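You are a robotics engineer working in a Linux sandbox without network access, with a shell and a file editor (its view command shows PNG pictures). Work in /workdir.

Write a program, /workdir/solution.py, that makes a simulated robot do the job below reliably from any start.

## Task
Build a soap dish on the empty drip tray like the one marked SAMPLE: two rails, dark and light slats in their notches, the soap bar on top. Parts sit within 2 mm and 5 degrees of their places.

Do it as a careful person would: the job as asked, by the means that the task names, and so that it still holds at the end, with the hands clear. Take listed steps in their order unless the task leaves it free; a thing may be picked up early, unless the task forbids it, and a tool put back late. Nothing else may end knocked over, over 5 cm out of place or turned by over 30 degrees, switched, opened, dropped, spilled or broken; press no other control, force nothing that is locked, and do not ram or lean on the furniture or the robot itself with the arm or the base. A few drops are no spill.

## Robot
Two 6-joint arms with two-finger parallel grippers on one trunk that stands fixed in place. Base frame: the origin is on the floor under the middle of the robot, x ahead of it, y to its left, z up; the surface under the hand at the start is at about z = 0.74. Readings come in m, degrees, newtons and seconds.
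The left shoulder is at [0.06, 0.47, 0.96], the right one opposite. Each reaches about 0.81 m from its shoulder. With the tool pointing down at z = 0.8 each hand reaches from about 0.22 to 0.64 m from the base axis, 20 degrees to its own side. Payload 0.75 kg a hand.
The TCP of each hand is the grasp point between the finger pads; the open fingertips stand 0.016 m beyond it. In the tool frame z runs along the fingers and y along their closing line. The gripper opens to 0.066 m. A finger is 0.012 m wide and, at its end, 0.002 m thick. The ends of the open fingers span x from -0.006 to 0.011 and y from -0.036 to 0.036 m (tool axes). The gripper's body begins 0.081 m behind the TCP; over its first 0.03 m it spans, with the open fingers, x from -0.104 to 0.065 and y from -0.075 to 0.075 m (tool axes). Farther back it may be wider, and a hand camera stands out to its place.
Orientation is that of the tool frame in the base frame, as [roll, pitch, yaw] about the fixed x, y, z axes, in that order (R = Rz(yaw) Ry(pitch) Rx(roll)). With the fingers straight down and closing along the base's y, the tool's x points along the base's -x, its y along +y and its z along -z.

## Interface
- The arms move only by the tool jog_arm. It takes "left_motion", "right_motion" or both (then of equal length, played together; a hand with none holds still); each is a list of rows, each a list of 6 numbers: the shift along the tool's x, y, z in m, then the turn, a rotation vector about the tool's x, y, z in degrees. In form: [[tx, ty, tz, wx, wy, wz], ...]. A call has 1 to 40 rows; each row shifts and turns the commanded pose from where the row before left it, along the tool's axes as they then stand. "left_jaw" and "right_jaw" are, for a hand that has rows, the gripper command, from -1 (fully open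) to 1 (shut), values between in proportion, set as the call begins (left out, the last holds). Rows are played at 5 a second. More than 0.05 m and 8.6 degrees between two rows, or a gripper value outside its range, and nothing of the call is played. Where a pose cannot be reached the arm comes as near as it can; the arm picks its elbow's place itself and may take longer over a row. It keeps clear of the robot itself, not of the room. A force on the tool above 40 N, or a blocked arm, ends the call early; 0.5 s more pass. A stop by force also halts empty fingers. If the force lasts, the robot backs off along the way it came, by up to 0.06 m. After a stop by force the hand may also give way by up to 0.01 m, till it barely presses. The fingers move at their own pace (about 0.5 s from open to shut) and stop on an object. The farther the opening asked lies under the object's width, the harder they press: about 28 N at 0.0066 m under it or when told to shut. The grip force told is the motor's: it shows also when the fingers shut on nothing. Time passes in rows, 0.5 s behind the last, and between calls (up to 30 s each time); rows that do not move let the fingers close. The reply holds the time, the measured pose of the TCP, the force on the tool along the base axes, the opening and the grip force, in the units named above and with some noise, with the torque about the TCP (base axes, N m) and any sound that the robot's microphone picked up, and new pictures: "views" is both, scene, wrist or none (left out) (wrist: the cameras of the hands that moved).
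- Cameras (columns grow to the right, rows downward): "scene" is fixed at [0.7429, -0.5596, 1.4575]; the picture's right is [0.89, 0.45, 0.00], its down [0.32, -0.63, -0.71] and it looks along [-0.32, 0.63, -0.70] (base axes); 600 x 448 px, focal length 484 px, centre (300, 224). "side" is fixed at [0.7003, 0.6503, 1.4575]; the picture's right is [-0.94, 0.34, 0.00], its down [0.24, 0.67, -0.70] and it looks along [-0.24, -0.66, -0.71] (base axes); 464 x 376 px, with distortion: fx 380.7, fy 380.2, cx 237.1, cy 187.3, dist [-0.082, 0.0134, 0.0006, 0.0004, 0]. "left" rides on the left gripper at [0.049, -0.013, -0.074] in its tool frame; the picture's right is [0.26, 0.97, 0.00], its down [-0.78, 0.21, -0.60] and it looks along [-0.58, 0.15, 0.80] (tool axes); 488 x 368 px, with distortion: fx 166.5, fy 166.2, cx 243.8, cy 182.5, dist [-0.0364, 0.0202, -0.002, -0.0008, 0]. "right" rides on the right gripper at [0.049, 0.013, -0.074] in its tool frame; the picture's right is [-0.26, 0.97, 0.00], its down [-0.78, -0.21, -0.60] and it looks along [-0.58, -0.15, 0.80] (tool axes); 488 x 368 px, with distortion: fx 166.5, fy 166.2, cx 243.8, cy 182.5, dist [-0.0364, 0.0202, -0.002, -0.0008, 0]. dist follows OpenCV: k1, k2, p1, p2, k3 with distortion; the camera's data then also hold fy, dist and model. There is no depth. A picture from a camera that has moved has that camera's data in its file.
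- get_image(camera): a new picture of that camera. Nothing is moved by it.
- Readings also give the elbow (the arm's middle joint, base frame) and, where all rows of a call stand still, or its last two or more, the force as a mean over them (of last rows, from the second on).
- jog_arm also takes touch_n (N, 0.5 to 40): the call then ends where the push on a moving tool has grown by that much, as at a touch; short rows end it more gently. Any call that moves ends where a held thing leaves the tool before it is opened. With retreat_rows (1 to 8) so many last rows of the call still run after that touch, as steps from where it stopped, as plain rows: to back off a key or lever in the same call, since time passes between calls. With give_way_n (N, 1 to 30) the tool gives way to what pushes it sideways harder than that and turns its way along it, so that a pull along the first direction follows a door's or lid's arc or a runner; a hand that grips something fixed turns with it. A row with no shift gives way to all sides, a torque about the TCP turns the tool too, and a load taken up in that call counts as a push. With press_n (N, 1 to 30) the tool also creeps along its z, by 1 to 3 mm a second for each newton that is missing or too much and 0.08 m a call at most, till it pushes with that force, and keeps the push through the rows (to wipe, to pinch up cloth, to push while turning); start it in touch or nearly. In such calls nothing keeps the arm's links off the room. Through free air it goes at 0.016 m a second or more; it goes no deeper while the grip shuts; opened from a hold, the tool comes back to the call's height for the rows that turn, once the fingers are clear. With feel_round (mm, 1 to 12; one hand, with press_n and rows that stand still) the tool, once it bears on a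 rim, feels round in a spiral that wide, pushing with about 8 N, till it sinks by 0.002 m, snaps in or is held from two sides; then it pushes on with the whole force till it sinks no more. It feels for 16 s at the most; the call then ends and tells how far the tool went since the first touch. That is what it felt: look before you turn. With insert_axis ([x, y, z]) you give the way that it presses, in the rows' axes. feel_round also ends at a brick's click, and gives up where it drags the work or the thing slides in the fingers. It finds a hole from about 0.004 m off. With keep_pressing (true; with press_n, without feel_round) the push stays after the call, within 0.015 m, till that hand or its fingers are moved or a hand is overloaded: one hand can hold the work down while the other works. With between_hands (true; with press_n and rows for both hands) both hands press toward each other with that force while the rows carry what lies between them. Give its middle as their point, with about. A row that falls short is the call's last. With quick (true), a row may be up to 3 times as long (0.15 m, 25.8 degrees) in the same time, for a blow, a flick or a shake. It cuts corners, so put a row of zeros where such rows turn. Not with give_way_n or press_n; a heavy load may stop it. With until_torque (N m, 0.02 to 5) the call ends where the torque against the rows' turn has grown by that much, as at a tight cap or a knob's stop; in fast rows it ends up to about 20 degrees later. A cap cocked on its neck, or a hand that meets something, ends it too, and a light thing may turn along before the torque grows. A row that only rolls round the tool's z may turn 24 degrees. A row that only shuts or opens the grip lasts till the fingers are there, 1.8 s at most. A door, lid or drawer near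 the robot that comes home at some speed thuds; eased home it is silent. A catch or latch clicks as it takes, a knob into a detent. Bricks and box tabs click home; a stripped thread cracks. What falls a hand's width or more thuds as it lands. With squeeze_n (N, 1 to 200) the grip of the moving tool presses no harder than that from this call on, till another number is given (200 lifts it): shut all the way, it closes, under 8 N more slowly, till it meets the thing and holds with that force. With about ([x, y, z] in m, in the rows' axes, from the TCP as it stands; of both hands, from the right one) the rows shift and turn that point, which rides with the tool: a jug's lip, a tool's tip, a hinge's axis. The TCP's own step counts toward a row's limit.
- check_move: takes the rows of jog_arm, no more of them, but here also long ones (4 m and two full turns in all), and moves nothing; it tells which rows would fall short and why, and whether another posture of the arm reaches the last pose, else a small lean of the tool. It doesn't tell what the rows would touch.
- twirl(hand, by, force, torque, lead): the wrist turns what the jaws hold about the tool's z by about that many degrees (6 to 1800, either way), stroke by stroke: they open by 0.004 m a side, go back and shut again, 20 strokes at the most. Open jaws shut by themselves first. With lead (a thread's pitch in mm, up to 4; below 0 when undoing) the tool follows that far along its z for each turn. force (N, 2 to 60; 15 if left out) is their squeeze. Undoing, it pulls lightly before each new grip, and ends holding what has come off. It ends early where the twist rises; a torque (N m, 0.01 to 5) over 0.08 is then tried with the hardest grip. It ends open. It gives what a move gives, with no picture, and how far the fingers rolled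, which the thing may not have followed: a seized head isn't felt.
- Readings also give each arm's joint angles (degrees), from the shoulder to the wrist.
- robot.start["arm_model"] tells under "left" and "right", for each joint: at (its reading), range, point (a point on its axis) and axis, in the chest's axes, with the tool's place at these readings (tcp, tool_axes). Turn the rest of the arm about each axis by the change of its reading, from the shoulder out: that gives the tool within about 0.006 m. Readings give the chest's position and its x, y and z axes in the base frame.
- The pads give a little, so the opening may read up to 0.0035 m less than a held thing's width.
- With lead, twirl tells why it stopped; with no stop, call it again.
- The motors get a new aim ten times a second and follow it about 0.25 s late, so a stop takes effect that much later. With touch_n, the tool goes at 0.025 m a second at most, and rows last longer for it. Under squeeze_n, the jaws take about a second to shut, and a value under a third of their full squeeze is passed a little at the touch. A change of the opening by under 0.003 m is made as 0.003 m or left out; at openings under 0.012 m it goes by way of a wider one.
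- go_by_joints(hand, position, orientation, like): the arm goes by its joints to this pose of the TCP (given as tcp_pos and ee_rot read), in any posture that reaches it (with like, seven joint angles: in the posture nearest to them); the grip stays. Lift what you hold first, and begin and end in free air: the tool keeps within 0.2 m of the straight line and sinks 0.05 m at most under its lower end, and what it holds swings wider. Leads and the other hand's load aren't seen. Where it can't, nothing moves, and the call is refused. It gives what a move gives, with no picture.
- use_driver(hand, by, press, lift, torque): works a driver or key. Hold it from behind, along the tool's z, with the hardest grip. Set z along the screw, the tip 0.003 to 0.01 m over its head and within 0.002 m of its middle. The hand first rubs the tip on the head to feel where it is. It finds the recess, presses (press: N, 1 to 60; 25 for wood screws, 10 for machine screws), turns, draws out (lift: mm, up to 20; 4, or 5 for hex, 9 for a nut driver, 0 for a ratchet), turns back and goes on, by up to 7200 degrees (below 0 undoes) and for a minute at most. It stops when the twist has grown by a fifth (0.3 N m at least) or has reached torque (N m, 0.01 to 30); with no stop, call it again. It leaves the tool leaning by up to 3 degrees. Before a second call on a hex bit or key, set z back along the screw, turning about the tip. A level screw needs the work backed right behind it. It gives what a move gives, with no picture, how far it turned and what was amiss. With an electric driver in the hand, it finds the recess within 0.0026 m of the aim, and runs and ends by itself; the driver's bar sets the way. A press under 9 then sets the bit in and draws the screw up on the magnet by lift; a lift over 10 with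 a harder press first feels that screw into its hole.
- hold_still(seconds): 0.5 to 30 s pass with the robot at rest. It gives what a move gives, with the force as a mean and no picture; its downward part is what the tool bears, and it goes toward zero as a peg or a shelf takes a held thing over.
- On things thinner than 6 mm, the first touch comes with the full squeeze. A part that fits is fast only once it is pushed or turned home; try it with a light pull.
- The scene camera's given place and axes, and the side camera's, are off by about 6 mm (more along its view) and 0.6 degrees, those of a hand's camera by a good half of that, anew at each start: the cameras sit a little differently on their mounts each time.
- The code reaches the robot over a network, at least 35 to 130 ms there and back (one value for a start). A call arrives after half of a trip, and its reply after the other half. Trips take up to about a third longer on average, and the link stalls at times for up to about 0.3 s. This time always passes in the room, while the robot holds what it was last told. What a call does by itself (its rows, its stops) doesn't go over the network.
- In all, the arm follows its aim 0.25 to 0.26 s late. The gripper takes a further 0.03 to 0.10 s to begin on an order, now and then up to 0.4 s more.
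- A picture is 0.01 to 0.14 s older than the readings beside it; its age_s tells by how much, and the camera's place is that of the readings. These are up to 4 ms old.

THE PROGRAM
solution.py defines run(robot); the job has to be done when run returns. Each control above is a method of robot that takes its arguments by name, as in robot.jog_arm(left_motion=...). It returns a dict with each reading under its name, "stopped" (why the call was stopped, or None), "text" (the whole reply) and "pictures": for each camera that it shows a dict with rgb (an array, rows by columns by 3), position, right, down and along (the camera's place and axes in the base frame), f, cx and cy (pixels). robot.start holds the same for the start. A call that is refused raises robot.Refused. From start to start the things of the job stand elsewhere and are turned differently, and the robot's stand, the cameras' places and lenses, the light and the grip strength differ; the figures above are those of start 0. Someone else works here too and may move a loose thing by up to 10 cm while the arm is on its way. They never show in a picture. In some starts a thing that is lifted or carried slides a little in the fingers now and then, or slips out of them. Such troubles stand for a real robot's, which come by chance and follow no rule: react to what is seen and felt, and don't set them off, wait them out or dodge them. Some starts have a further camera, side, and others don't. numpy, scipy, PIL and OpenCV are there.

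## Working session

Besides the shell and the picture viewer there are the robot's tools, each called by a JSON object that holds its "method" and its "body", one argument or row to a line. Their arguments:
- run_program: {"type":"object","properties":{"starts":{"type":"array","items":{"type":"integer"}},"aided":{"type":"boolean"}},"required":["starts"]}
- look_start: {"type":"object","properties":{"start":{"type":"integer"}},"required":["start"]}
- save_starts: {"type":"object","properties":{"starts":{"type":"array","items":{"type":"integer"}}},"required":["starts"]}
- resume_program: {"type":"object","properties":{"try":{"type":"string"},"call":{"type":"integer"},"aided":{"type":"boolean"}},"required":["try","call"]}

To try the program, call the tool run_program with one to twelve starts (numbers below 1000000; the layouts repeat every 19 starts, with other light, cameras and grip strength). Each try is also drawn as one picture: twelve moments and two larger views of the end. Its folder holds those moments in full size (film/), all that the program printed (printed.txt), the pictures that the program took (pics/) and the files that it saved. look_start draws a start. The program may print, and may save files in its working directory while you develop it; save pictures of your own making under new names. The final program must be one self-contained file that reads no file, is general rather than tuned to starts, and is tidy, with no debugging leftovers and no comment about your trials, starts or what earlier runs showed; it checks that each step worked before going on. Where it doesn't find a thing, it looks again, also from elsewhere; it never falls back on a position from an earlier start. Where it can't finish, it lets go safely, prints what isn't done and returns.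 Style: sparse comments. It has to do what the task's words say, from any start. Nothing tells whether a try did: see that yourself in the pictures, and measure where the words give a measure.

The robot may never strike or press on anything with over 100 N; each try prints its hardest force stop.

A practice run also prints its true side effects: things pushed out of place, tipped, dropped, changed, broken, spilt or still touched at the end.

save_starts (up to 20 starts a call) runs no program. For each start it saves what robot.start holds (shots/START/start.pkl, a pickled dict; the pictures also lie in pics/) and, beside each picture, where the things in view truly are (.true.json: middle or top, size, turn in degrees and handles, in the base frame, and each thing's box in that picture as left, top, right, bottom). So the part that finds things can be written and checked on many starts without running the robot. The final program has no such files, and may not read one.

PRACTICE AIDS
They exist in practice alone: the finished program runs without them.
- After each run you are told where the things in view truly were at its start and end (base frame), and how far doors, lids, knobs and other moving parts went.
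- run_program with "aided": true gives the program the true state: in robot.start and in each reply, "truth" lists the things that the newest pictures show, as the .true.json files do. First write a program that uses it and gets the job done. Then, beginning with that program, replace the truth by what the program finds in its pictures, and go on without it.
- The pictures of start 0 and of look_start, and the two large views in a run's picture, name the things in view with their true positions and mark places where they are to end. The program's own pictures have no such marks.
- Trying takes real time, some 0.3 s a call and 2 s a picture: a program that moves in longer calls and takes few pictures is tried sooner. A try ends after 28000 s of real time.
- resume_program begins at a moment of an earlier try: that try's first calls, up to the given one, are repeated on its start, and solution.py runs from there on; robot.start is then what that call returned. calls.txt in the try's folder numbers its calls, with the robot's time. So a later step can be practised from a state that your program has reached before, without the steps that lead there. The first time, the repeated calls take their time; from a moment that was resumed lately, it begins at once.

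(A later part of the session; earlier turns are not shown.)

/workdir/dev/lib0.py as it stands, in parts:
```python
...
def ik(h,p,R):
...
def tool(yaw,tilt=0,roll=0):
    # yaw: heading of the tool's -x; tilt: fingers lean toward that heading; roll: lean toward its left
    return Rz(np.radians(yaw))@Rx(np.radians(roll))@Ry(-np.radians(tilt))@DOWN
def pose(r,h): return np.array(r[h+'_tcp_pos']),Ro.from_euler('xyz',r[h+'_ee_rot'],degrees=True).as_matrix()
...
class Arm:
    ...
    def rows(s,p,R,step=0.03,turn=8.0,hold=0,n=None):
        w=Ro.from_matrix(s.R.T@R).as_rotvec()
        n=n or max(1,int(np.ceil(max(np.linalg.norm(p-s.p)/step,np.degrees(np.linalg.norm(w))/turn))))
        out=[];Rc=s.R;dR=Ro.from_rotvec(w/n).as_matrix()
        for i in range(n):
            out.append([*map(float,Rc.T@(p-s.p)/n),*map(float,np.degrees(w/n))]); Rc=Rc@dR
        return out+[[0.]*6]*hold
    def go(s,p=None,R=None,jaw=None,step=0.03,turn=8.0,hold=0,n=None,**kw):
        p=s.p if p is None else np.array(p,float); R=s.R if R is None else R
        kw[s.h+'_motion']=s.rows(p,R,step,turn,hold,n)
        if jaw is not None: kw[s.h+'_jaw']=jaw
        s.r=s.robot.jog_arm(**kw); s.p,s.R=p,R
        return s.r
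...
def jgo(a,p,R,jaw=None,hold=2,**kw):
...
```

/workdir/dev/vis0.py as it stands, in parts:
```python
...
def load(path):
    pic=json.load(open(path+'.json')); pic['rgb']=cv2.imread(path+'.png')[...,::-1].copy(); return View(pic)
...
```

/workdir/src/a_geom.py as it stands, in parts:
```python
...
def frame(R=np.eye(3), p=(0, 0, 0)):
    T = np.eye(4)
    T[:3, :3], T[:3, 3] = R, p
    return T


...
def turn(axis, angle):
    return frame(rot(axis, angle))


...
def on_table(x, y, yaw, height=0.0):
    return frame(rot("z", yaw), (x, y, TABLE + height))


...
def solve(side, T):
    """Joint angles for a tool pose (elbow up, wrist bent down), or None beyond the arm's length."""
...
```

```bash
cd /workdir && cat > dev/e6.py <<'EOF'
def run(robot):
    a=Arm(robot,'left'); b=Arm(robot,'right'); log=[]
    jgo(b,[0.30,-0.40,1.0],tool(0))
    R=tool(180,-35); P=np.array([0.53,0.05,0.83])
    jgo(a,[0.45,0.15,0.92],R)
    jgo(a,P+[0,0,.03],R); a.go(P)
    def rec(tag):
        p,Rr=pose(a.r,'left'); q=ik('left',p,Rr); c=ik('left',a.p,a.R)
        log.append((tag,a.r['t'],p,Rr,a.p,a.R,q,c,a.r['left_ft_force'],a.r['left_ft_torque']))
    for i in range(15): a.r=robot.hold_still(seconds=0.5); rec('hold')
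    for i in range(15): a.go(); rec('zero')
    for i in range(25): a.go(a.p+[0.0002,0,0]); rec('tiny')
    for i in range(12):
        p=a.p; a.go(p+[0,0,.03],n=2); a.go(p,n=2,hold=3); rec('repeat')
    for i in range(12):
        p=a.p; rows=a.rows(p+[0,0.004,0],a.R,n=1); rows+=[[-x for x in rows[0]]]; a.r=robot.jog_arm(left_motion=rows); rec('kick')
    for i in range(8):
        a.r=robot.go_by_joints(hand='left',position=list(map(float,a.p)),orientation=list(map(float,Ro.from_matrix(a.R).as_euler('xyz',degrees=True)))); rec('gbj')
    pickle.dump(log,open('log.pkl','wb'))
EOF
cat dev/lib0.py dev/e6.py > solution.py
```

```text
(no output)
```

{"method": "run_program", "body": {
  "starts": [0]
}}

```text
start 0: the program ran to its end; ended at 118 s after 104 calls; force stops 0; side effects: none; picture: runs/007_start0/film.png
truly, at the start (base frame, m): notched rail middle [0.331, 0.098, 0.75], turned -72.0 degrees; notched rail middle [0.608, -0.191, 0.75], turned -53.0 degrees; dark slat middle [0.439, -0.175, 0.749], turned -52.0 degrees; light slat middle [0.7, 0.274, 0.749], turned -101.0 degrees; dark slat middle [0.425, 0.038, 0.749], turned -49.0 degrees; light slat middle [0.687, 0.174, 0.749], turned 15.0 degrees; dark slat middle [0.526, 0.232, 0.749], turned -30.0 degrees; spearmint soap bar middle [0.388, 0.244, 0.752], turned 6.0 degrees; rosemary scent bottle middle [0.448, -0.305, 0.788], turned -87.0 degrees; spearmint scent bottle middle [0.538, -0.285, 0.788], turned -86.0 degrees; drip tray middle [0.588, 0.03, 0.748], turned -90.0 degrees; eucalyptus scent bottle middle [0.633, -0.315, 0.788], turned -96.0 degrees
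truly, at the end (base frame, m): notched rail middle [0.331, 0.098, 0.75], turned -72.0 degrees; notched rail middle [0.608, -0.191, 0.75], turned -53.0 degrees; dark slat middle [0.439, -0.175, 0.749], turned -52.0 degrees; light slat middle [0.7, 0.274, 0.749], turned -101.0 degrees; dark slat middle [0.425, 0.038, 0.749], turned -49.0 degrees; light slat middle [0.687, 0.174, 0.749], turned 15.0 degrees; dark slat middle [0.526, 0.232, 0.749], turned -30.0 degrees; spearmint soap bar middle [0.388, 0.244, 0.752], turned 6.0 degrees; drip tray middle [0.588, 0.03, 0.748], turned -90.0 degrees; rosemary scent bottle middle [0.448, -0.305, 0.788], turned -87.0 degrees; sample soap dish middle [0.791, -0.044, 0.786], turned -121.0 degrees; spearmint scent bottle middle [0.538, -0.285, 0.788], turned -86.0 degrees; eucalyptus scent bottle middle [0.633, -0.315, 0.788], turned -96.0 degrees
```

```bash
cd /workdir && cat > /tmp/a.py <<'EOF'
exec(open('/workdir/dev/common.py').read())
L=pickle.load(open('runs/007_start0/log.pkl','rb'))
for tag,t,p,R,cp,cR,q,c,F,Tq in L: print(tag,t,'e',((p-cp)*1e3).round(1),'rot',(Rotation.from_matrix(R@cR.T).as_rotvec()/DEG).round(1),'c-q',((c-q)/DEG).round(2),np.round(F).astype(int))
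EOF
python /tmp/a.py
```

```text
hold 19.6 e [ 2.  -1.3  6.2] rot [-0.5 -0.2  0.3] c-q [ 0.08  0.22  0.74 -0.36 -0.44  0.23] [ 2 -2  3]
hold 20.7 e [ 1.8 -1.2  5.8] rot [-0.5 -0.1  0.3] c-q [ 0.1   0.21  0.72 -0.47 -0.44  0.3 ] [ 1 -1  4]
hold 21.8 e [ 1.9 -1.3  5.4] rot [-0.4 -0.1  0.3] c-q [ 0.08  0.08  0.9  -0.44 -0.58  0.28] [1 0 4]
hold 22.9 e [ 1.8 -1.3  5. ] rot [-0.4 -0.1  0.2] c-q [ 0.08  0.1   0.79 -0.42 -0.45  0.31] [ 0 -1  3]
hold 24.1 e [ 1.4 -1.1  4.8] rot [-0.3 -0.1  0.3] c-q [ 0.04  0.12  0.71 -0.34 -0.52  0.2 ] [0 0 2]
hold 25.2 e [ 1.3 -1.1  4.4] rot [-0.3 -0.   0.3] c-q [ 0.06  0.07  0.76 -0.46 -0.55  0.29] [0 0 2]
hold 26.3 e [ 1.1 -0.8  4. ] rot [-0.3 -0.   0.2] c-q [ 0.07  0.15  0.51 -0.42 -0.35  0.29] [0 1 2]
hold 27.4 e [ 1.  -0.8  3.7] rot [-0.2 -0.   0.2] c-q [ 0.04  0.08  0.6  -0.37 -0.47  0.24] [0 0 2]
hold 28.5 e [ 1.2 -0.8  3.4] rot [-0.2 -0.   0.2] c-q [ 0.06  0.02  0.65 -0.37 -0.46  0.25] [-1  1  2]
hold 29.6 e [ 1.1 -0.7  3.2] rot [-0.2 -0.   0.2] c-q [ 0.06  0.04  0.58 -0.34 -0.41  0.21] [-1  1  2]
hold 30.7 e [ 1.  -0.7  2.9] rot [-0.2 -0.   0.1] c-q [ 0.06  0.06  0.47 -0.33 -0.29  0.25] [-1  2  3]
hold 31.8 e [ 1.  -0.8  2.6] rot [-0.2  0.1  0.1] c-q [ 0.08 -0.01  0.58 -0.48 -0.35  0.38] [-1  1  3]
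hold 33.0 e [ 0.9 -0.8  2.4] rot [-0.2  0.1  0.2] c-q [ 0.05 -0.07  0.67 -0.43 -0.48  0.33] [-2  1  3]
hold 34.1 e [ 0.9 -0.7  2.1] rot [-0.2  0.1  0.2] c-q [ 0.05 -0.08  0.63 -0.41 -0.43  0.3 ] [0 2 2]
hold 35.2 e [ 0.9 -0.7  2.1] rot [-0.2  0.1  0.2] c-q [ 0.05 -0.08  0.63 -0.41 -0.43  0.3 ] [-1  2  2]
zero 36.0 e [ 0.9 -0.7  2. ] rot [-0.2  0.1  0.2] c-q [ 0.05 -0.09  0.62 -0.4  -0.42  0.29] [-1  2  2]
zero 36.8 e [ 0.9 -0.7  1.8] rot [-0.2  0.1  0.1] c-q [ 0.07 -0.07  0.55 -0.41 -0.32  0.36] [-1  2  2]
zero 37.6 e [ 0.8 -0.7  1.7] rot [-0.2  0.1  0.1] c-q [ 0.06 -0.06  0.52 -0.39 -0.3   0.33] [-1  2  2]
zero 38.4 e [ 0.8 -0.7  1.6] rot [-0.1  0.1  0.1] c-q [ 0.04 -0.14  0.63 -0.36 -0.44  0.31] [-1  2  1]
zero 39.2 e [ 0.7 -0.8  1.2] rot [-0.1  0.1  0.1] c-q [ 0.02 -0.17  0.63 -0.33 -0.41  0.27] [-2  1  1]
zero 40.0 e [ 0.6 -0.7  1.1] rot [-0.1  0.1  0.1] c-q [ 0.02 -0.15  0.56 -0.31 -0.38  0.23] [-1  0  0]
zero 40.9 e [ 0.6 -0.7  1. ] rot [-0.1  0.1  0.1] c-q [ 0.02 -0.16  0.56 -0.31 -0.37  0.22] [-1  2  2]
zero 41.7 e [ 0.6 -0.7  0.9] rot [-0.1  0.1  0.1] c-q [ 0.02 -0.17  0.55 -0.3  -0.36  0.22] [-2  2  2]
zero 42.5 e [ 0.6 -0.7  0.8] rot [-0.1  0.1  0.1] c-q [ 0.02 -0.18  0.55 -0.3  -0.35  0.21] [-1  2  1]
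zero 43.3 e [ 0.6 -0.7  0.7] rot [-0.1  0.1  0.1] c-q [ 0.02 -0.19  0.55 -0.29 -0.34  0.2 ] [-2  2  1]
zero 44.1 e [ 0.5 -0.6  0.6] rot [-0.1  0.1  0.1] c-q [ 0.02 -0.16  0.48 -0.27 -0.3   0.16] [-2  2  2]
zero 45.0 e [ 0.5 -0.6  0.5] rot [-0.1  0.2  0.1] c-q [ 0.04 -0.2   0.57 -0.42 -0.37  0.3 ] [0 2 2]
zero 45.8 e [ 0.5 -0.6  0.4] rot [-0.1  0.2  0.1] c-q [ 0.04 -0.2   0.57 -0.42 -0.36  0.29] [-1  2  2]
zero 46.6 e [ 0.5 -0.6  0.3] rot [-0.1  0.2  0. ] c-q [ 0.05 -0.18  0.49 -0.43 -0.27  0.37] [-2  2  2]
zero 47.4 e [ 0.5 -0.6  0.2] rot [-0.   0.2  0.1] c-q [ 0.03 -0.25  0.61 -0.39 -0.41  0.35] [-2  2  2]
tiny 48.2 e [ 0.3 -0.6  0.1] rot [-0.   0.2  0.1] c-q [ 0.02 -0.23  0.55 -0.37 -0.39  0.31] [-1  2  1]
tiny 49.0 e [ 0.2 -0.7  0.4] rot [-0.1  0.1  0.1] c-q [-0.01 -0.15  0.42 -0.24 -0.28  0.1 ] [-8 11  2]
tiny 49.9 e [ 0.1 -0.8  0.4] rot [-0.1  0.1  0.1] c-q [-0.03 -0.16  0.43 -0.24 -0.29  0.08] [-5  6  1]
tiny 50.6 e [-0.1 -0.9  0.4] rot [-0.1  0.1  0.1] c-q [-0.05 -0.14  0.4  -0.22 -0.29  0.05] [-4  5  1]
tiny 51.5 e [-0.3 -0.9  0.4] rot [-0.1  0.1  0.1] c-q [-0.07 -0.11  0.35 -0.2  -0.28  0.02] [-5  5  1]
tiny 52.4 e [-0.4 -0.9  0.4] rot [-0.1  0.1  0.1] c-q [-0.07 -0.1   0.32 -0.2  -0.27 -0.  ] [-7  7  1]
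tiny 53.2 e [-0.5 -0.9  0.4] rot [-0.1  0.1  0.1] c-q [-0.08 -0.08  0.29 -0.19 -0.26 -0.02] [-7  7  1]
tiny 54.1 e [ 0. -2.  2.] rot [-0.2 -0.   0.1] c-q [-0.1  -0.1   0.6  -0.27 -0.35  0.06] [-10  12   2]
tiny 54.9 e [-0.1 -2.   2.1] rot [-0.2 -0.   0.1] c-q [-0.11 -0.08  0.58 -0.27 -0.35  0.05] [-9 11  1]
tiny 55.7 e [-0.2 -2.   2.1] rot [-0.2 -0.   0.1] c-q [-0.12 -0.06  0.55 -0.26 -0.35  0.03] [-4  5  2]
tiny 56.5 e [-0.4 -2.   2. ] rot [-0.2 -0.   0.1] c-q [-0.14 -0.04  0.49 -0.23 -0.32 -0.01] [-4  4  2]
tiny 57.3 e [-0.5 -2.   1.9] rot [-0.2 -0.   0.1] c-q [-0.14 -0.03  0.45 -0.22 -0.3  -0.04] [-4  5  2]
tiny 58.2 e [ 0.  -1.3  1.9] rot [-0.2 -0.   0.2] c-q [-0.08 -0.05  0.48 -0.19 -0.37 -0.  ] [-6  7  2]
tiny 59.0 e [-0.1 -1.3  1.8] rot [-0.2 -0.   0.1] c-q [-0.07  0.02  0.32 -0.21 -0.2  -0.02] [-5  5  2]
tiny 59.8 e [-0.3 -1.5  1.9] rot [-0.2 -0.   0.1] c-q [-0.1  -0.    0.39 -0.19 -0.3   0.04] [-9 11  1]
tiny 60.6 e [-0.4 -1.5  2.2] rot [-0.2 -0.   0.1] c-q [-0.11  0.04  0.37 -0.2  -0.32  0.05] [-10  11   1]
tiny 61.4 e [-0.5 -1.5  2.3] rot [-0.2 -0.   0.1] c-q [-0.12  0.06  0.34 -0.2  -0.32  0.04] [-8 10  1]
tiny 62.3 e [-0.6 -1.5  2.3] rot [-0.2 -0.   0.1] c-q [-0.13  0.08  0.31 -0.19 -0.31  0.02] [-8 10  2]
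tiny 63.1 e [-0.7 -1.5  2.4] rot [-0.2 -0.   0.1] c-q [-0.14  0.1   0.28 -0.18 -0.31  0.01] [-6  8  1]
tiny 63.9 e [-0.5 -1.6  2.6] rot [-0.2 -0.   0.1] c-q [-0.13  0.07  0.39 -0.22 -0.37  0.07] [-10  12   2]
tiny 64.7 e [-0.5 -1.5  2.1] rot [-0.2 -0.   0.1] c-q [-0.12  0.05  0.34 -0.19 -0.3   0.02] [-10  11   1]
tiny 65.5 e [-0.6 -1.5  2.1] rot [-0.2 -0.   0.1] c-q [-0.13  0.06  0.31 -0.18 -0.29  0.  ] [-9 10  2]
tiny 66.3 e [-0.5 -1.3  1.7] rot [-0.2 -0.   0.1] c-q [-0.11  0.05  0.25 -0.15 -0.23 -0.02] [-10  12   2]
tiny 67.1 e [-0.5 -1.4  1.8] rot [-0.2 -0.   0.1] c-q [-0.11  0.04  0.29 -0.16 -0.25 -0.01] [-9 11  1]
tiny 68.0 e [-0.6 -1.4  1.9] rot [-0.2 -0.   0.1] c-q [-0.12  0.06  0.27 -0.16 -0.26 -0.02] [-8 10  1]
repeat 70.6 e [ 0.9 -2.3  4.5] rot [-0.4 -0.1  0.1] c-q [-0.04  0.03  0.81 -0.39 -0.43  0.25] [ 2 -3  3]
repeat 73.2 e [ 2.1 -2.4  6.1] rot [-0.5 -0.1  0.1] c-q [ 0.07  0.03  1.14 -0.62 -0.55  0.63] [ 1 -2  2]
repeat 75.9 e [ 2.8 -1.6  6.3] rot [-0.5 -0.1  0.2] c-q [ 0.16  0.05  1.15 -0.63 -0.58  0.64] [ 2 -2  2]
repeat 78.5 e [ 2.  -1.2  5.8] rot [-0.4 -0.   0.3] c-q [ 0.11  0.07  1.03 -0.61 -0.71  0.47] [0 1 3]
repeat 81.2 e [ 1.8 -1.2  5.4] rot [-0.4 -0.   0.1] c-q [ 0.12  0.15  0.81 -0.61 -0.48  0.58] [ 1 -3  2]
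repeat 83.8 e [ 1.2 -0.6  4. ] rot [-0.2  0.1  0. ] c-q [ 0.12  0.15  0.57 -0.58 -0.4   0.61] [ 3 -3  2]
repeat 86.4 e [ 2.  -0.9  6.3] rot [-0.5 -0.1  0.3] c-q [ 0.13  0.26  0.72 -0.5  -0.47  0.36] [ 2 -3  3]
repeat 89.0 e [ 1.8 -1.1  6.5] rot [-0.5 -0.1  0.3] c-q [ 0.1   0.28  0.74 -0.5  -0.51  0.35] [ 3 -3  4]
repeat 91.7 e [ 1.4 -1.4  7.7] rot [-0.5 -0.1  0.4] c-q [ 0.04  0.35  0.83 -0.53 -0.74  0.31] [ 2 -2  3]
repeat 94.3 e [ 1.1 -1.7  7. ] rot [-0.5 -0.1  0.3] c-q [ 0.01  0.32  0.75 -0.5  -0.61  0.3 ] [ 2 -2  3]
repeat 97.0 e [ 0.4 -0.9  4.8] rot [-0.4 -0.   0. ] c-q [ 0.05  0.4   0.18 -0.45 -0.16  0.33] [ 1 -1  3]
repeat 99.6 e [ 1.7 -1.7  4.9] rot [-0.4 -0.   0.1] c-q [ 0.08  0.03  0.94 -0.6  -0.51  0.54] [-1  0  3]
kick 100.6 e [1.1 0.3 1.2] rot [-0.2  0.2  0.1] c-q [ 0.17 -0.01  0.35 -0.49 -0.19  0.43] [-9 11  1]
kick 101.6 e [0.9 0.5 0.8] rot [-0.1  0.2  0.1] c-q [ 0.15 -0.04  0.33 -0.4  -0.25  0.34] [-8 10  2]
kick 102.6 e [1.3 1.  0.3] rot [-0.1  0.2  0.1] c-q [ 0.21 -0.06  0.26 -0.38 -0.14  0.34] [-8 12  0]
kick 103.6 e [ 0.9  1.2 -0.4] rot [-0.   0.3  0.1] c-q [ 0.21 -0.08  0.19 -0.44 -0.16  0.42] [-8 11  1]
kick 104.7 e [ 0.   1.4 -2.1] rot [0.1 0.4 0.2] c-q [ 0.15 -0.14  0.01 -0.38 -0.12  0.23] [-3  4  0]
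kick 105.7 e [-1.2  2.5 -4.7] rot [0.2 0.5 0.2] c-q [ 0.12 -0.11 -0.54 -0.18  0.13 -0.07] [-8 10  0]
kick 106.7 e [-0.6  1.2 -2.7] rot [0.1 0.3 0.3] c-q [ 0.05 -0.15 -0.14 -0.13 -0.05 -0.16] [-8  9  1]
kick 107.7 e [ 0.2  0.6 -0.8] rot [-0.   0.2  0.1] c-q [ 0.09 -0.08  0.08 -0.23 -0.08  0.14] [-9 10  0]
kick 108.7 e [ 0.7  0.9 -0.9] rot [-0.   0.2  0.2] c-q [ 0.13 -0.15  0.2  -0.24 -0.15  0.12] [-9  9  1]
kick 109.7 e [1.  0.5 0.4] rot [-0.   0.1  0.3] c-q [ 0.09 -0.17  0.45 -0.19 -0.38  0.08] [-8  9  1]
kick 110.8 e [ 0.5  0.8 -1.3] rot [0.1 0.2 0.2] c-q [ 0.1  -0.2   0.21 -0.19 -0.18  0.13] [-6  5  1]
kick 111.8 e [ 0.  1. -2.] rot [0.1 0.3 0.2] c-q [ 0.1  -0.18  0.06 -0.25 -0.12  0.11] [-8 10  0]
gbj 112.6 e [ 0.1  2.4 -4.9] rot [0.2 0.2 0.4] c-q [ 0.12 -0.34 -0.25  0.21  0.09 -0.46] [ 1 -1  3]
gbj 113.4 e [-1.3  2.3 -6.8] rot [ 0.6  0.7 -0. ] c-q [ 0.1  -0.48 -0.16 -0.33 -0.13  0.34] [-5  6  1]
gbj 114.2 e [-1.4  2.3 -6.9] rot [ 0.6  0.7 -0. ] c-q [ 0.09 -0.48 -0.19 -0.31 -0.11  0.32] [-4  6  2]
gbj 115.0 e [-1.4  2.3 -7.1] rot [ 0.6  0.7 -0. ] c-q [ 0.09 -0.49 -0.19 -0.3  -0.09  0.3 ] [-5  6  2]
gbj 115.9 e [-1.4  2.3 -7.2] rot [ 0.6  0.7 -0. ] c-q [ 0.09 -0.5  -0.2  -0.3  -0.08  0.29] [-4  5  2]
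gbj 116.7 e [-1.5  2.3 -7.6] rot [ 0.6  0.7 -0. ] c-q [ 0.08 -0.52 -0.24 -0.26 -0.03  0.24] [-5  5  2]
gbj 117.5 e [-1.5  2.3 -7.7] rot [ 0.6  0.7 -0.1] c-q [ 0.1  -0.5  -0.31 -0.27  0.06  0.32] [-5  5  1]
gbj 118.3 e [-1.5  2.3 -7.8] rot [ 0.6  0.7 -0.1] c-q [ 0.1  -0.51 -0.31 -0.27  0.07  0.31] [-4  5  1]
```

```bash
cd /workdir && cat > dev/e7.py <<'EOF'
def run(robot):
    a=Arm(robot,'left'); b=Arm(robot,'right'); log=[]
    jgo(b,[0.30,-0.40,1.0],tool(0))
    R=tool(180,-35); P=np.array([0.485,0.06,0.775])
    jgo(a,[0.45,0.15,0.92],R,jaw=1)
    jgo(a,P+[0,0,.04],R); a.go(P,hold=2)
    def rec(tag):
        p,Rr=pose(a.r,'left'); q=ik('left',p,Rr); c=ik('left',a.p,a.R)
        print(tag,'cmd',((a.p-P)*1e3).round(1),'pos',((p-P)*1e3).round(1),'c-q',np.degrees(c-q).round(2),np.round(a.r['left_ft_force'],1),a.r['stopped'] or '')
    for i in range(14): a.go(a.p-[0,0,.003],hold=1); rec('down')
    for d in ([0,1,0],[0,-1,0],[0,-1,0],[0,1,0],[1,0,0],[-1,0,0],[-1,0,0],[1,0,0]):
        for i in range(4): a.go(a.p+np.array(d)*.002,hold=1); rec(str(d))
    for i in range(10): a.go(a.p+[0,0,.004],hold=1); rec('up')
    a.go(a.p+[0,0,.1])
EOF
cat dev/lib0.py dev/e7.py > solution.py
```

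```text
(no output)
```

{"method": "run_program", "body": {
  "starts": [0]
}}

```text
start 0: the program ran to its end; ended at 77 s after 62 calls; force stops 0; side effects: none; picture: runs/008_start0/film.png
truly, at the start (base frame, m): notched rail middle [0.331, 0.098, 0.75], turned -72.0 degrees; notched rail middle [0.608, -0.191, 0.75], turned -53.0 degrees; dark slat middle [0.439, -0.175, 0.749], turned -52.0 degrees; light slat middle [0.7, 0.274, 0.749], turned -101.0 degrees; dark slat middle [0.425, 0.038, 0.749], turned -49.0 degrees; light slat middle [0.687, 0.174, 0.749], turned 15.0 degrees; dark slat middle [0.526, 0.232, 0.749], turned -30.0 degrees; spearmint soap bar middle [0.388, 0.244, 0.752], turned 6.0 degrees; rosemary scent bottle middle [0.448, -0.305, 0.788], turned -87.0 degrees; spearmint scent bottle middle [0.538, -0.285, 0.788], turned -86.0 degrees; drip tray middle [0.588, 0.03, 0.748], turned -90.0 degrees; eucalyptus scent bottle middle [0.633, -0.315, 0.788], turned -96.0 degrees
truly, at the end (base frame, m): notched rail middle [0.331, 0.098, 0.75], turned -72.0 degrees; notched rail middle [0.608, -0.191, 0.75], turned -53.0 degrees; dark slat middle [0.439, -0.175, 0.749], turned -52.0 degrees; light slat middle [0.7, 0.274, 0.749], turned -101.0 degrees; dark slat middle [0.425, 0.038, 0.749], turned -49.0 degrees; light slat middle [0.687, 0.174, 0.749], turned 15.0 degrees; dark slat middle [0.526, 0.232, 0.749], turned -30.0 degrees; spearmint soap bar middle [0.388, 0.244, 0.752], turned 6.0 degrees; drip tray middle [0.588, 0.03, 0.748], turned -90.0 degrees; rosemary scent bottle middle [0.448, -0.305, 0.788], turned -87.0 degrees; sample soap dish middle [0.791, -0.044, 0.786], turned -121.0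 degrees; spearmint scent bottle middle [0.538, -0.285, 0.788], turned -86.0 degrees; eucalyptus scent bottle middle [0.633, -0.315, 0.788], turned -96.0 degrees
.04 -0.97  0.13] [-20.7  18.3  24.2] 
[-1, 0, 0] cmd [  6.   0. -42.] pos [  9.4  -9.  -17.8] c-q [-0.44  1.99  0.77 -0.29 -1.13  0.5 ] [-16.   12.5  22.7] 
[-1, 0, 0] cmd [  4.   0. -42.] pos [  9.4  -9.1 -17.8] c-q [-0.28  1.81  1.11 -0.29 -1.06  0.55] [-8.4  5.  20.9] 
[-1, 0, 0] cmd [  2.   0. -42.] pos [  9.3  -9.2 -17.8] c-q [-0.19  1.62  1.39  0.09 -1.05  0.38] [-5.4  1.  20.7] 
[-1, 0, 0] cmd [  0.   0. -42.] pos [  9.1  -9.2 -17.8] c-q [-0.05  1.51  1.53  0.35 -0.84  0.24] [-1.8 -0.7 18.7] 
[-1, 0, 0] cmd [ -2.   0. -42.] pos [  9.   -9.2 -17.8] c-q [ 0.1   1.32  1.89  0.35 -0.87  0.44] [ 1.6 -2.5 18.3] 
[-1, 0, 0] cmd [ -4.   0. -42.] pos [  8.7  -9.2 -17.7] c-q [ 0.29  1.36  1.73  0.73 -0.27  0.25] [ 6.4 -6.7 13.4] 
[-1, 0, 0] cmd [ -6.   0. -42.] pos [  8.6  -9.2 -17.7] c-q [ 0.44  1.18  2.08  0.73 -0.3   0.46] [ 8.3 -9.6 13. ] 
[-1, 0, 0] cmd [ -8.   0. -42.] pos [  7.7  -8.8 -17.7] c-q [0.61 1.28 1.83 1.03 0.2  0.3 ] [ 13.8 -13.    9.1] 
[1, 0, 0] cmd [ -6.   0. -42.] pos [  7.6  -8.8 -17.7] c-q [ 0.42  1.48  1.39  1.26  0.25 -0.15] [10.8 -8.8  8.9] 
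[1, 0, 0] cmd [ -4.   0. -42.] pos [  7.6  -8.7 -17.7] c-q [0.31 1.7  1.01 1.06 0.34 0.15] [ 1.6  2.7 12.6] 
[1, 0, 0] cmd [ -2.   0. -42.] pos [  7.8  -8.7 -17.7] c-q [0.15 1.78 0.93 0.75 0.04 0.26] [-2.8  7.1 14.6] 
[1, 0, 0] cmd [  0.   0. -42.] pos [  8.1  -8.7 -17.7] c-q [ 0.02  1.88  0.81  0.45 -0.17  0.45] [-8.1  9.5 17.6] 
up cmd [  0.   0. -38.] pos [  8.   -8.7 -17.7] c-q [0.   1.35 1.   0.76 0.01 0.11] [-0.8  3.8 13.4] 
up cmd [  0.   0. -34.] pos [  7.9  -8.6 -17.6] c-q [ 0.02  0.84  1.21  0.87  0.18 -0.02] [ 7.1 -8.8  8.1] 
up cmd [  0.   0. -30.] pos [  7.8  -8.5 -17.6] c-q [ 0.04  0.36  1.34  1.01  0.45 -0.11] [ 10.  -10.3   4.9] 
up cmd [  0.   0. -26.] pos [  6.9  -7.9 -17.6] c-q [ 0.05 -0.1   1.57  0.6   0.35  0.18] [ 8.2 -7.8  3.4] 
up cmd [  0.   0. -22.] pos [  5.6  -6.4 -17.7] c-q [ 0.08 -0.33  1.24  0.62  0.63 -0.07] [  9.  -11.1   0.6] 
up cmd [  0.   0. -18.] pos [  4.   -4.9 -17.6] c-q [ 0.08 -0.6   1.08  0.39  0.62  0.06] [  8.9 -11.   -0.7] 
up cmd [  0.   0. -14.] pos [  3.3  -3.6 -17.6] c-q [ 0.07 -1.01  1.11  0.45  0.52 -0.08] [  8.3 -11.2  -1.7] 
up cmd [  0.   0. -10.] pos [  1.3  -1.9 -17.4] c-q [ 0.   -1.27  0.94  0.26  0.31 -0.1 ] [  7.8 -10.2  -2.2] 
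up cmd [ 0.  0. -6.] pos [  0.2  -0.3 -17.5] c-q [ 0.05 -1.64  1.   -0.19  0.12  0.3 ] [  7.8 -10.5  -3.5] 
up cmd [ 0.  0. -2.] pos [ -0.6   1.  -17.3] c-q [ 0.05 -1.99  0.93 -0.1   0.1   0.05] [ 7.4 -9.7 -5.3]
```

```bash
cd /workdir && cat runs/008_start0/printed.txt
```

```text
down cmd [ 0.  0. -3.] pos [ 1.2  2.3 -0.7] c-q [ 0.22  0.33 -0.1  -0.3  -0.32  0.27] [-6.3  8.7  4.4] 
down cmd [ 0.  0. -6.] pos [ 1.5  1.6 -1.4] c-q [ 0.22  0.57 -0.13 -0.36 -0.28  0.25] [-2.6  5.5  4.1] 
down cmd [ 0.  0. -9.] pos [ 1.   2.2 -6.6] c-q [ 0.25  0.39 -0.17 -0.48 -0.21  0.42] [-6.6  8.   3.9] 
down cmd [  0.   0. -12.] pos [  0.    1.6 -10. ] c-q [ 0.08  0.3  -0.06 -0.45 -0.47  0.19] [-5.3  8.2  3.9] 
down cmd [  0.   0. -15.] pos [  0.    1.4 -12.9] c-q [ 0.09  0.34 -0.12 -0.46 -0.33  0.36] [-6.6  8.4  3.8] 
down cmd [  0.   0. -18.] pos [  0.2   1.5 -16.5] c-q [ 0.08  0.24 -0.1  -0.24 -0.33  0.06] [-6.   8.3  3.9] 
down cmd [  0.   0. -21.] pos [  1.3   0.1 -17.5] c-q [ 0.09  0.26  0.28 -0.44 -0.46  0.33] [-6.9  9.8  5.6] 
down cmd [  0.   0. -24.] pos [  1.6  -0.3 -17.5] c-q [ 0.04  0.56  0.26 -0.37 -0.66  0.36] [-8.5  9.9  8. ] 
down cmd [  0.   0. -27.] pos [  2.1  -0.9 -17.6] c-q [ 0.01  0.84  0.25 -0.3  -0.77  0.26] [-8.5  9.9 10.5] 
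down cmd [  0.   0. -30.] pos [  2.7  -1.5 -17.6] c-q [ 0.03  1.2   0.09 -0.21 -0.64  0.21] [-5.4  6.1 11.2] 
down cmd [  0.   0. -33.] pos [  2.9  -1.7 -17.7] c-q [ 0.01  1.53  0.03 -0.28 -0.83  0.38] [-12.   12.3  16.3] 
down cmd [  0.   0. -36.] pos [  3.4  -2.3 -17.8] c-q [-0.04  1.78  0.09 -0.24 -1.06  0.46] [-15.6  15.7  21.7] 
down cmd [  0.   0. -39.] pos [  4.7  -3.8 -17.9] c-q [-0.04  1.89  0.44 -0.35 -1.22  0.67] [-15.9  14.1  22.4] 
down cmd [  0.   0. -42.] pos [  5.2  -4.3 -17.9] c-q [-0.05  2.24  0.31 -0.25 -1.22  0.62] [-15.1  11.5  23.8] 
[0, 1, 0] cmd [  0.   2. -42.] pos [  5.7  -4.8 -17.9] c-q [-0.19  1.93  0.89 -0.19 -1.33  0.5 ] [-10.2   7.1  21.9] 
[0, 1, 0] cmd [  0.   4. -42.] pos [  5.6  -4.8 -18.1] c-q [-0.31  1.75  1.18 -0.17 -1.28  0.44] [-8.5  3.8 22.5] 
[0, 1, 0] cmd [  0.   6. -42.] pos [  5.5  -4.8 -18.1] c-q [-0.43  1.61  1.45 -0.16 -1.21  0.56] [-7.4  2.9 21.7] 
[0, 1, 0] cmd [  0.   8. -42.] pos [  5.3  -4.7 -18.1] c-q [-0.54  1.51  1.62 -0.1  -1.06  0.54] [-5.4 -0.6 20.4] 
[0, -1, 0] cmd [  0.   6. -42.] pos [  5.3  -4.7 -18.1] c-q [-0.4   1.76  1.07  0.19 -0.77  0.28] [-6.4  3.2 20.4] 
[0, -1, 0] cmd [  0.   4. -42.] pos [  5.3  -4.7 -18. ] c-q [-0.22  2.08  0.45  0.3  -0.37  0.2 ] [-11.8  12.1  19.2] 
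[0, -1, 0] cmd [  0.   2. -42.] pos [  5.6  -4.8 -18. ] c-q [-0.11  2.09  0.5  -0.04 -0.78  0.42] [-16.4  17.8  22.2] 
[0, -1, 0] cmd [  0.   0. -42.] pos [  6.1  -5.1 -18. ] c-q [-0.03  2.11  0.45  0.03 -1.03  0.26] [-18.6  20.3  24.6] 
[0, -1, 0] cmd [  0.  -2. -42.] pos [  6.5  -5.9 -17.9] c-q [ 0.06  2.19  0.29  0.12 -1.02  0.23] [-19.1  20.2  24.9] 
[0, -1, 0] cmd [  0.  -4. -42.] pos [  8.   -7.7 -17.8] c-q [ 0.15  1.99  0.68  0.14 -1.26  0.3 ] [-17.8  21.6  24.2] 
[0, -1, 0] cmd [  0.  -6. -42.] pos [  8.4  -8.2 -17.9] c-q [ 0.28  2.14  0.33  0.31 -1.04  0.18] [-19.1  20.8  25.6] 
[0, -1, 0] cmd [  0.  -8. -42.] pos [  9.1  -8.8 -17.7] c-q [ 0.42  2.25  0.12  0.4  -0.95  0.1 ] [-18.3  21.5  25.1] 
[0, 1, 0] cmd [  0.  -6. -42.] pos [  9.1  -8.9 -17.7] c-q [ 0.28  1.96  0.75  0.11 -1.27  0.37] [-13.6  14.1  23.9] 
[0, 1, 0] cmd [  0.  -4. -42.] pos [  9.1  -8.9 -17.8] c-q [ 0.14  1.71  1.23  0.06 -1.44  0.48] [-8.4  5.7 24.7] 
[0, 1, 0] cmd [  0.  -2. -42.] pos [  8.8  -8.9 -17.8] c-q [ 0.04  1.66  1.3   0.14 -1.12  0.59] [-4.   1.4 20.1] 
[0, 1, 0] cmd [  0.   0. -42.] pos [  8.6  -8.8 -17.8] c-q [-0.05  1.6   1.4   0.24 -0.85  0.38] [-1.4 -1.6 18.5] 
[1, 0, 0] cmd [  2.   0. -42.] pos [  8.6  -8.8 -17.8] c-q [-0.21  1.82  0.9   0.48 -0.7   0.01] [-7.4  4.5 18.7] 
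[1, 0, 0] cmd [  4.   0. -42.] pos [  8.7  -8.7 -17.8] c-q [-0.32  2.03  0.54  0.3  -0.65  0.15] [-13.7  12.6  20.7] 
[1, 0, 0] cmd [  6.   0. -42.] pos [  8.9  -8.7 -17.8] c-q [-0.43  2.19  0.29  0.08 -0.71  0.26] [-17.6  17.6  23.7] 
[1, 0, 0] cmd [  8.   0. -42.] pos [  9.4  -9.  -17.8] c-q [-0.6   2.23  0.26 -0.04 -0.97  0.13] [-20.7  18.3  24.2] 
[-1, 0, 0] cmd [  6.   0. -42.] pos [  9.4  -9.  -17.8] c-q [-0.44  1.99  0.77 -0.29 -1.13  0.5 ] [-16.   12.5  22.7] 
[-1, 0, 0] cmd [  4.   0. -42.] pos [  9.4  -9.1 -17.8] c-q [-0.28  1.81  1.11 -0.29 -1.06  0.55] [-8.4  5.  20.9] 
[-1, 0, 0] cmd [  2.   0. -42.] pos [  9.3  -9.2 -17.8] c-q [-0.19  1.62  1.39  0.09 -1.05  0.38] [-5.4  1.  20.7] 
[-1, 0, 0] cmd [  0.   0. -42.] pos [  9.1  -9.2 -17.8] c-q [-0.05  1.51  1.53  0.35 -0.84  0.24] [-1.8 -0.7 18.7] 
[-1, 0, 0] cmd [ -2.   0. -42.] pos [  9.   -9.2 -17.8] c-q [ 0.1   1.32  1.89  0.35 -0.87  0.44] [ 1.6 -2.5 18.3] 
[-1, 0, 0] cmd [ -4.   0. -42.] pos [  8.7  -9.2 -17.7] c-q [ 0.29  1.36  1.73  0.73 -0.27  0.25] [ 6.4 -6.7 13.4] 
[-1, 0, 0] cmd [ -6.   0. -42.] pos [  8.6  -9.2 -17.7] c-q [ 0.44  1.18  2.08  0.73 -0.3   0.46] [ 8.3 -9.6 13. ] 
[-1, 0, 0] cmd [ -8.   0. -42.] pos [  7.7  -8.8 -17.7] c-q [0.61 1.28 1.83 1.03 0.2  0.3 ] [ 13.8 -13.    9.1] 
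[1, 0, 0] cmd [ -6.   0. -42.] pos [  7.6  -8.8 -17.7] c-q [ 0.42  1.48  1.39  1.26  0.25 -0.15] [10.8 -8.8  8.9] 
[1, 0, 0] cmd [ -4.   0. -42.] pos [  7.6  -8.7 -17.7] c-q [0.31 1.7  1.01 1.06 0.34 0.15] [ 1.6  2.7 12.6] 
[1, 0, 0] cmd [ -2.   0. -42.] pos [  7.8  -8.7 -17.7] c-q [0.15 1.78 0.93 0.75 0.04 0.26] [-2.8  7.1 14.6] 
[1, 0, 0] cmd [  0.   0. -42.] pos [  8.1  -8.7 -17.7] c-q [ 0.02  1.88  0.81  0.45 -0.17  0.45] [-8.1  9.5 17.6] 
up cmd [  0.   0. -38.] pos [  8.   -8.7 -17.7] c-q [0.   1.35 1.   0.76 0.01 0.11] [-0.8  3.8 13.4] 
up cmd [  0.   0. -34.] pos [  7.9  -8.6 -17.6] c-q [ 0.02  0.84  1.21  0.87  0.18 -0.02] [ 7.1 -8.8  8.1] 
up cmd [  0.   0. -30.] pos [  7.8  -8.5 -17.6] c-q [ 0.04  0.36  1.34  1.01  0.45 -0.11] [ 10.  -10.3   4.9] 
up cmd [  0.   0. -26.] pos [  6.9  -7.9 -17.6] c-q [ 0.05 -0.1   1.57  0.6   0.35  0.18] [ 8.2 -7.8  3.4] 
up cmd [  0.   0. -22.] pos [  5.6  -6.4 -17.7] c-q [ 0.08 -0.33  1.24  0.62  0.63 -0.07] [  9.  -11.1   0.6] 
up cmd [  0.   0. -18.] pos [  4.   -4.9 -17.6] c-q [ 0.08 -0.6   1.08  0.39  0.62  0.06] [  8.9 -11.   -0.7] 
up cmd [  0.   0. -14.] pos [  3.3  -3.6 -17.6] c-q [ 0.07 -1.01  1.11  0.45  0.52 -0.08] [  8.3 -11.2  -1.7] 
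up cmd [  0.   0. -10.] pos [  1.3  -1.9 -17.4] c-q [ 0.   -1.27  0.94  0.26  0.31 -0.1 ] [  7.8 -10.2  -2.2] 
up cmd [ 0.  0. -6.] pos [  0.2  -0.3 -17.5] c-q [ 0.05 -1.64  1.   -0.19  0.12  0.3 ] [  7.8 -10.5  -3.5] 
up cmd [ 0.  0. -2.] pos [ -0.6   1.  -17.3] c-q [ 0.05 -1.99  0.93 -0.1   0.1   0.05] [ 7.4 -9.7 -5.3] 
```

```bash
cd /workdir
cat > /tmp/a.py <<'EOF'
exec(open('/workdir/dev/common.py').read())
TIP=np.array([4.5,0,16.5])*MM
def grasp(sh,u,depth,lean):
    R=rot('y',-lean)@np.diag([1.,-1,-1]); return frame(R,np.array([u,0,sh.half[2]-depth])-R@TIP)
def okq(side,T):
    q=solve(side,T); return q is not None and q[1]<68*DEG and q[2]>20*DEG and abs(q[5])<168*DEG,q
for tx,ty in ((.588,-.07),(.588,-.02),(.588,.03),(.588,.08),(.638,.08)):
  print('tray',tx,ty)
  for name,sh,u,items in (('rail',RAIL,-.056,[(-.027,0),(.027,0)]),('soap',SOAP,-.028,[(0,0)]),('slat',SLAT,-.033,[(0,k*.026) for k in range(-2,3)])):
    for dx,dy in items:
      out=''
      for side in (1,-1):
        out+=' | '
        for lean in (25,30,35,40,45):
          yaw=0 if name=='slat' else -side*np.pi/2
          z={'rail':.017,'slat':.026,'soap':.047}[name]
          for roll in range(0,40):
            P=on_table(tx+dx,ty+dy,yaw,z)@turn('x',(-side if name=='slat' else side)*roll*DEG)
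            o,q=okq(side,P@grasp(sh,u,.0065,lean*DEG))
            if o: break
          out+=' %2d'%roll if o else ' --'
      print('  ',name,'%6.3f %6.3f'%(dx,dy),out)
EOF
python /tmp/a.py
```

```text
tray 0.588 -0.07
   rail -0.027  0.000  |  16 13 11 10  9 |   0  0  0  0  0
   rail  0.027  0.000  |  39 36 34 35 38 |   5  4  3  2  3
   soap  0.000  0.000  |  32 28 26 24 23 |   0  0  0  0  0
   slat  0.000 -0.052  |  -- -- -- -- -- |   0  0  0  0  0
   slat  0.000 -0.026  |  -- -- -- -- -- |   0  0  0  0  0
   slat  0.000  0.000  |  34 31 29 29 30 |   0  0  0  0  0
   slat  0.000  0.026  |  24 20 18 17 16 |   0  0  0  0  0
   slat  0.000  0.052  |  15 11  9  7  5 |   4  0  0  0  0
tray 0.588 -0.02
   rail -0.027  0.000  |   4  2  0  0  0 |   0  0  0  0  0
   rail  0.027  0.000  |  22 20 18 18 19 |  13 11 10 10 10
   soap  0.000  0.000  |  17 14 12 10  9 |   8  6  4  2  1
   slat  0.000 -0.052  |  35 32 30 30 31 |   0  0  0  0  0
   slat  0.000 -0.026  |  24 21 19 18 17 |   0  0  0  0  0
   slat  0.000  0.000  |  15 12  9  7  6 |   3  0  0  0  0
   slat  0.000  0.026  |   7  4  1  0  0 |  11  7  5  2  1
   slat  0.000  0.052  |   0  0  0  0  0 |  19 16 14 12 11
tray 0.588 0.03
   rail -0.027  0.000  |   0  0  0  0  0 |   6  4  2  0  0
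   rail  0.027  0.000  |  11 10  9  8  9 |  24 22 21 21 22
   soap  0.000  0.000  |   6  4  2  0  0 |  19 16 14 12 11
   slat  0.000 -0.052  |  16 13 10  8  7 |   2  0  0  0  0
   slat  0.000 -0.026  |   8  4  1  0  0 |  10  7  4  2  0
   slat  0.000  0.000  |   0  0  0  0  0 |  19 15 13 11 10
   slat  0.000  0.026  |   0  0  0  0  0 |  28 25 23 22 22
   slat  0.000  0.052  |   0  0  0  0  0 |  -- 37 36 36 38
tray 0.588 0.08
   rail -0.027  0.000  |   0  0  0  0  0 |  19 16 14 12 12
   rail  0.027  0.000  |   4  2  2  1  1 |  -- -- -- -- --
   soap  0.000  0.000  |   0  0  0  0  0 |  36 32 29 28 27
   slat  0.000 -0.052  |   1  0  0  0  0 |  18 15 12 10  9
   slat  0.000 -0.026  |   0  0  0  0  0 |  27 24 22 21 21
   slat  0.000  0.000  |   0  0  0  0  0 |  -- 36 34 34 36
   slat  0.000  0.026  |   0  0  0  0  0 |  -- -- -- -- --
   slat  0.000  0.052  |   0  0  0  0  0 |  -- -- -- -- --
tray 0.638 0.08
   rail -0.027  0.000  |   3  1  0  0  0 |  -- 38 37 37 --
   rail  0.027  0.000  |  19 19 19 20 22 |  -- -- -- -- --
   soap  0.000  0.000  |  13 11 10 10 10 |  -- -- -- -- --
   slat  0.000 -0.052  |  16 12  8  5  3 |  -- 35 31 29 29
   slat  0.000 -0.026  |   8  4  0  0  0 |  -- -- -- -- --
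   slat  0.000  0.000  |   0  0  0  0  0 |  -- -- -- -- --
   slat  0.000  0.026  |   0  0  0  0  0 |  -- -- -- -- --
   slat  0.000  0.052  |   0  0  0  0  0 |  -- -- -- -- --
```

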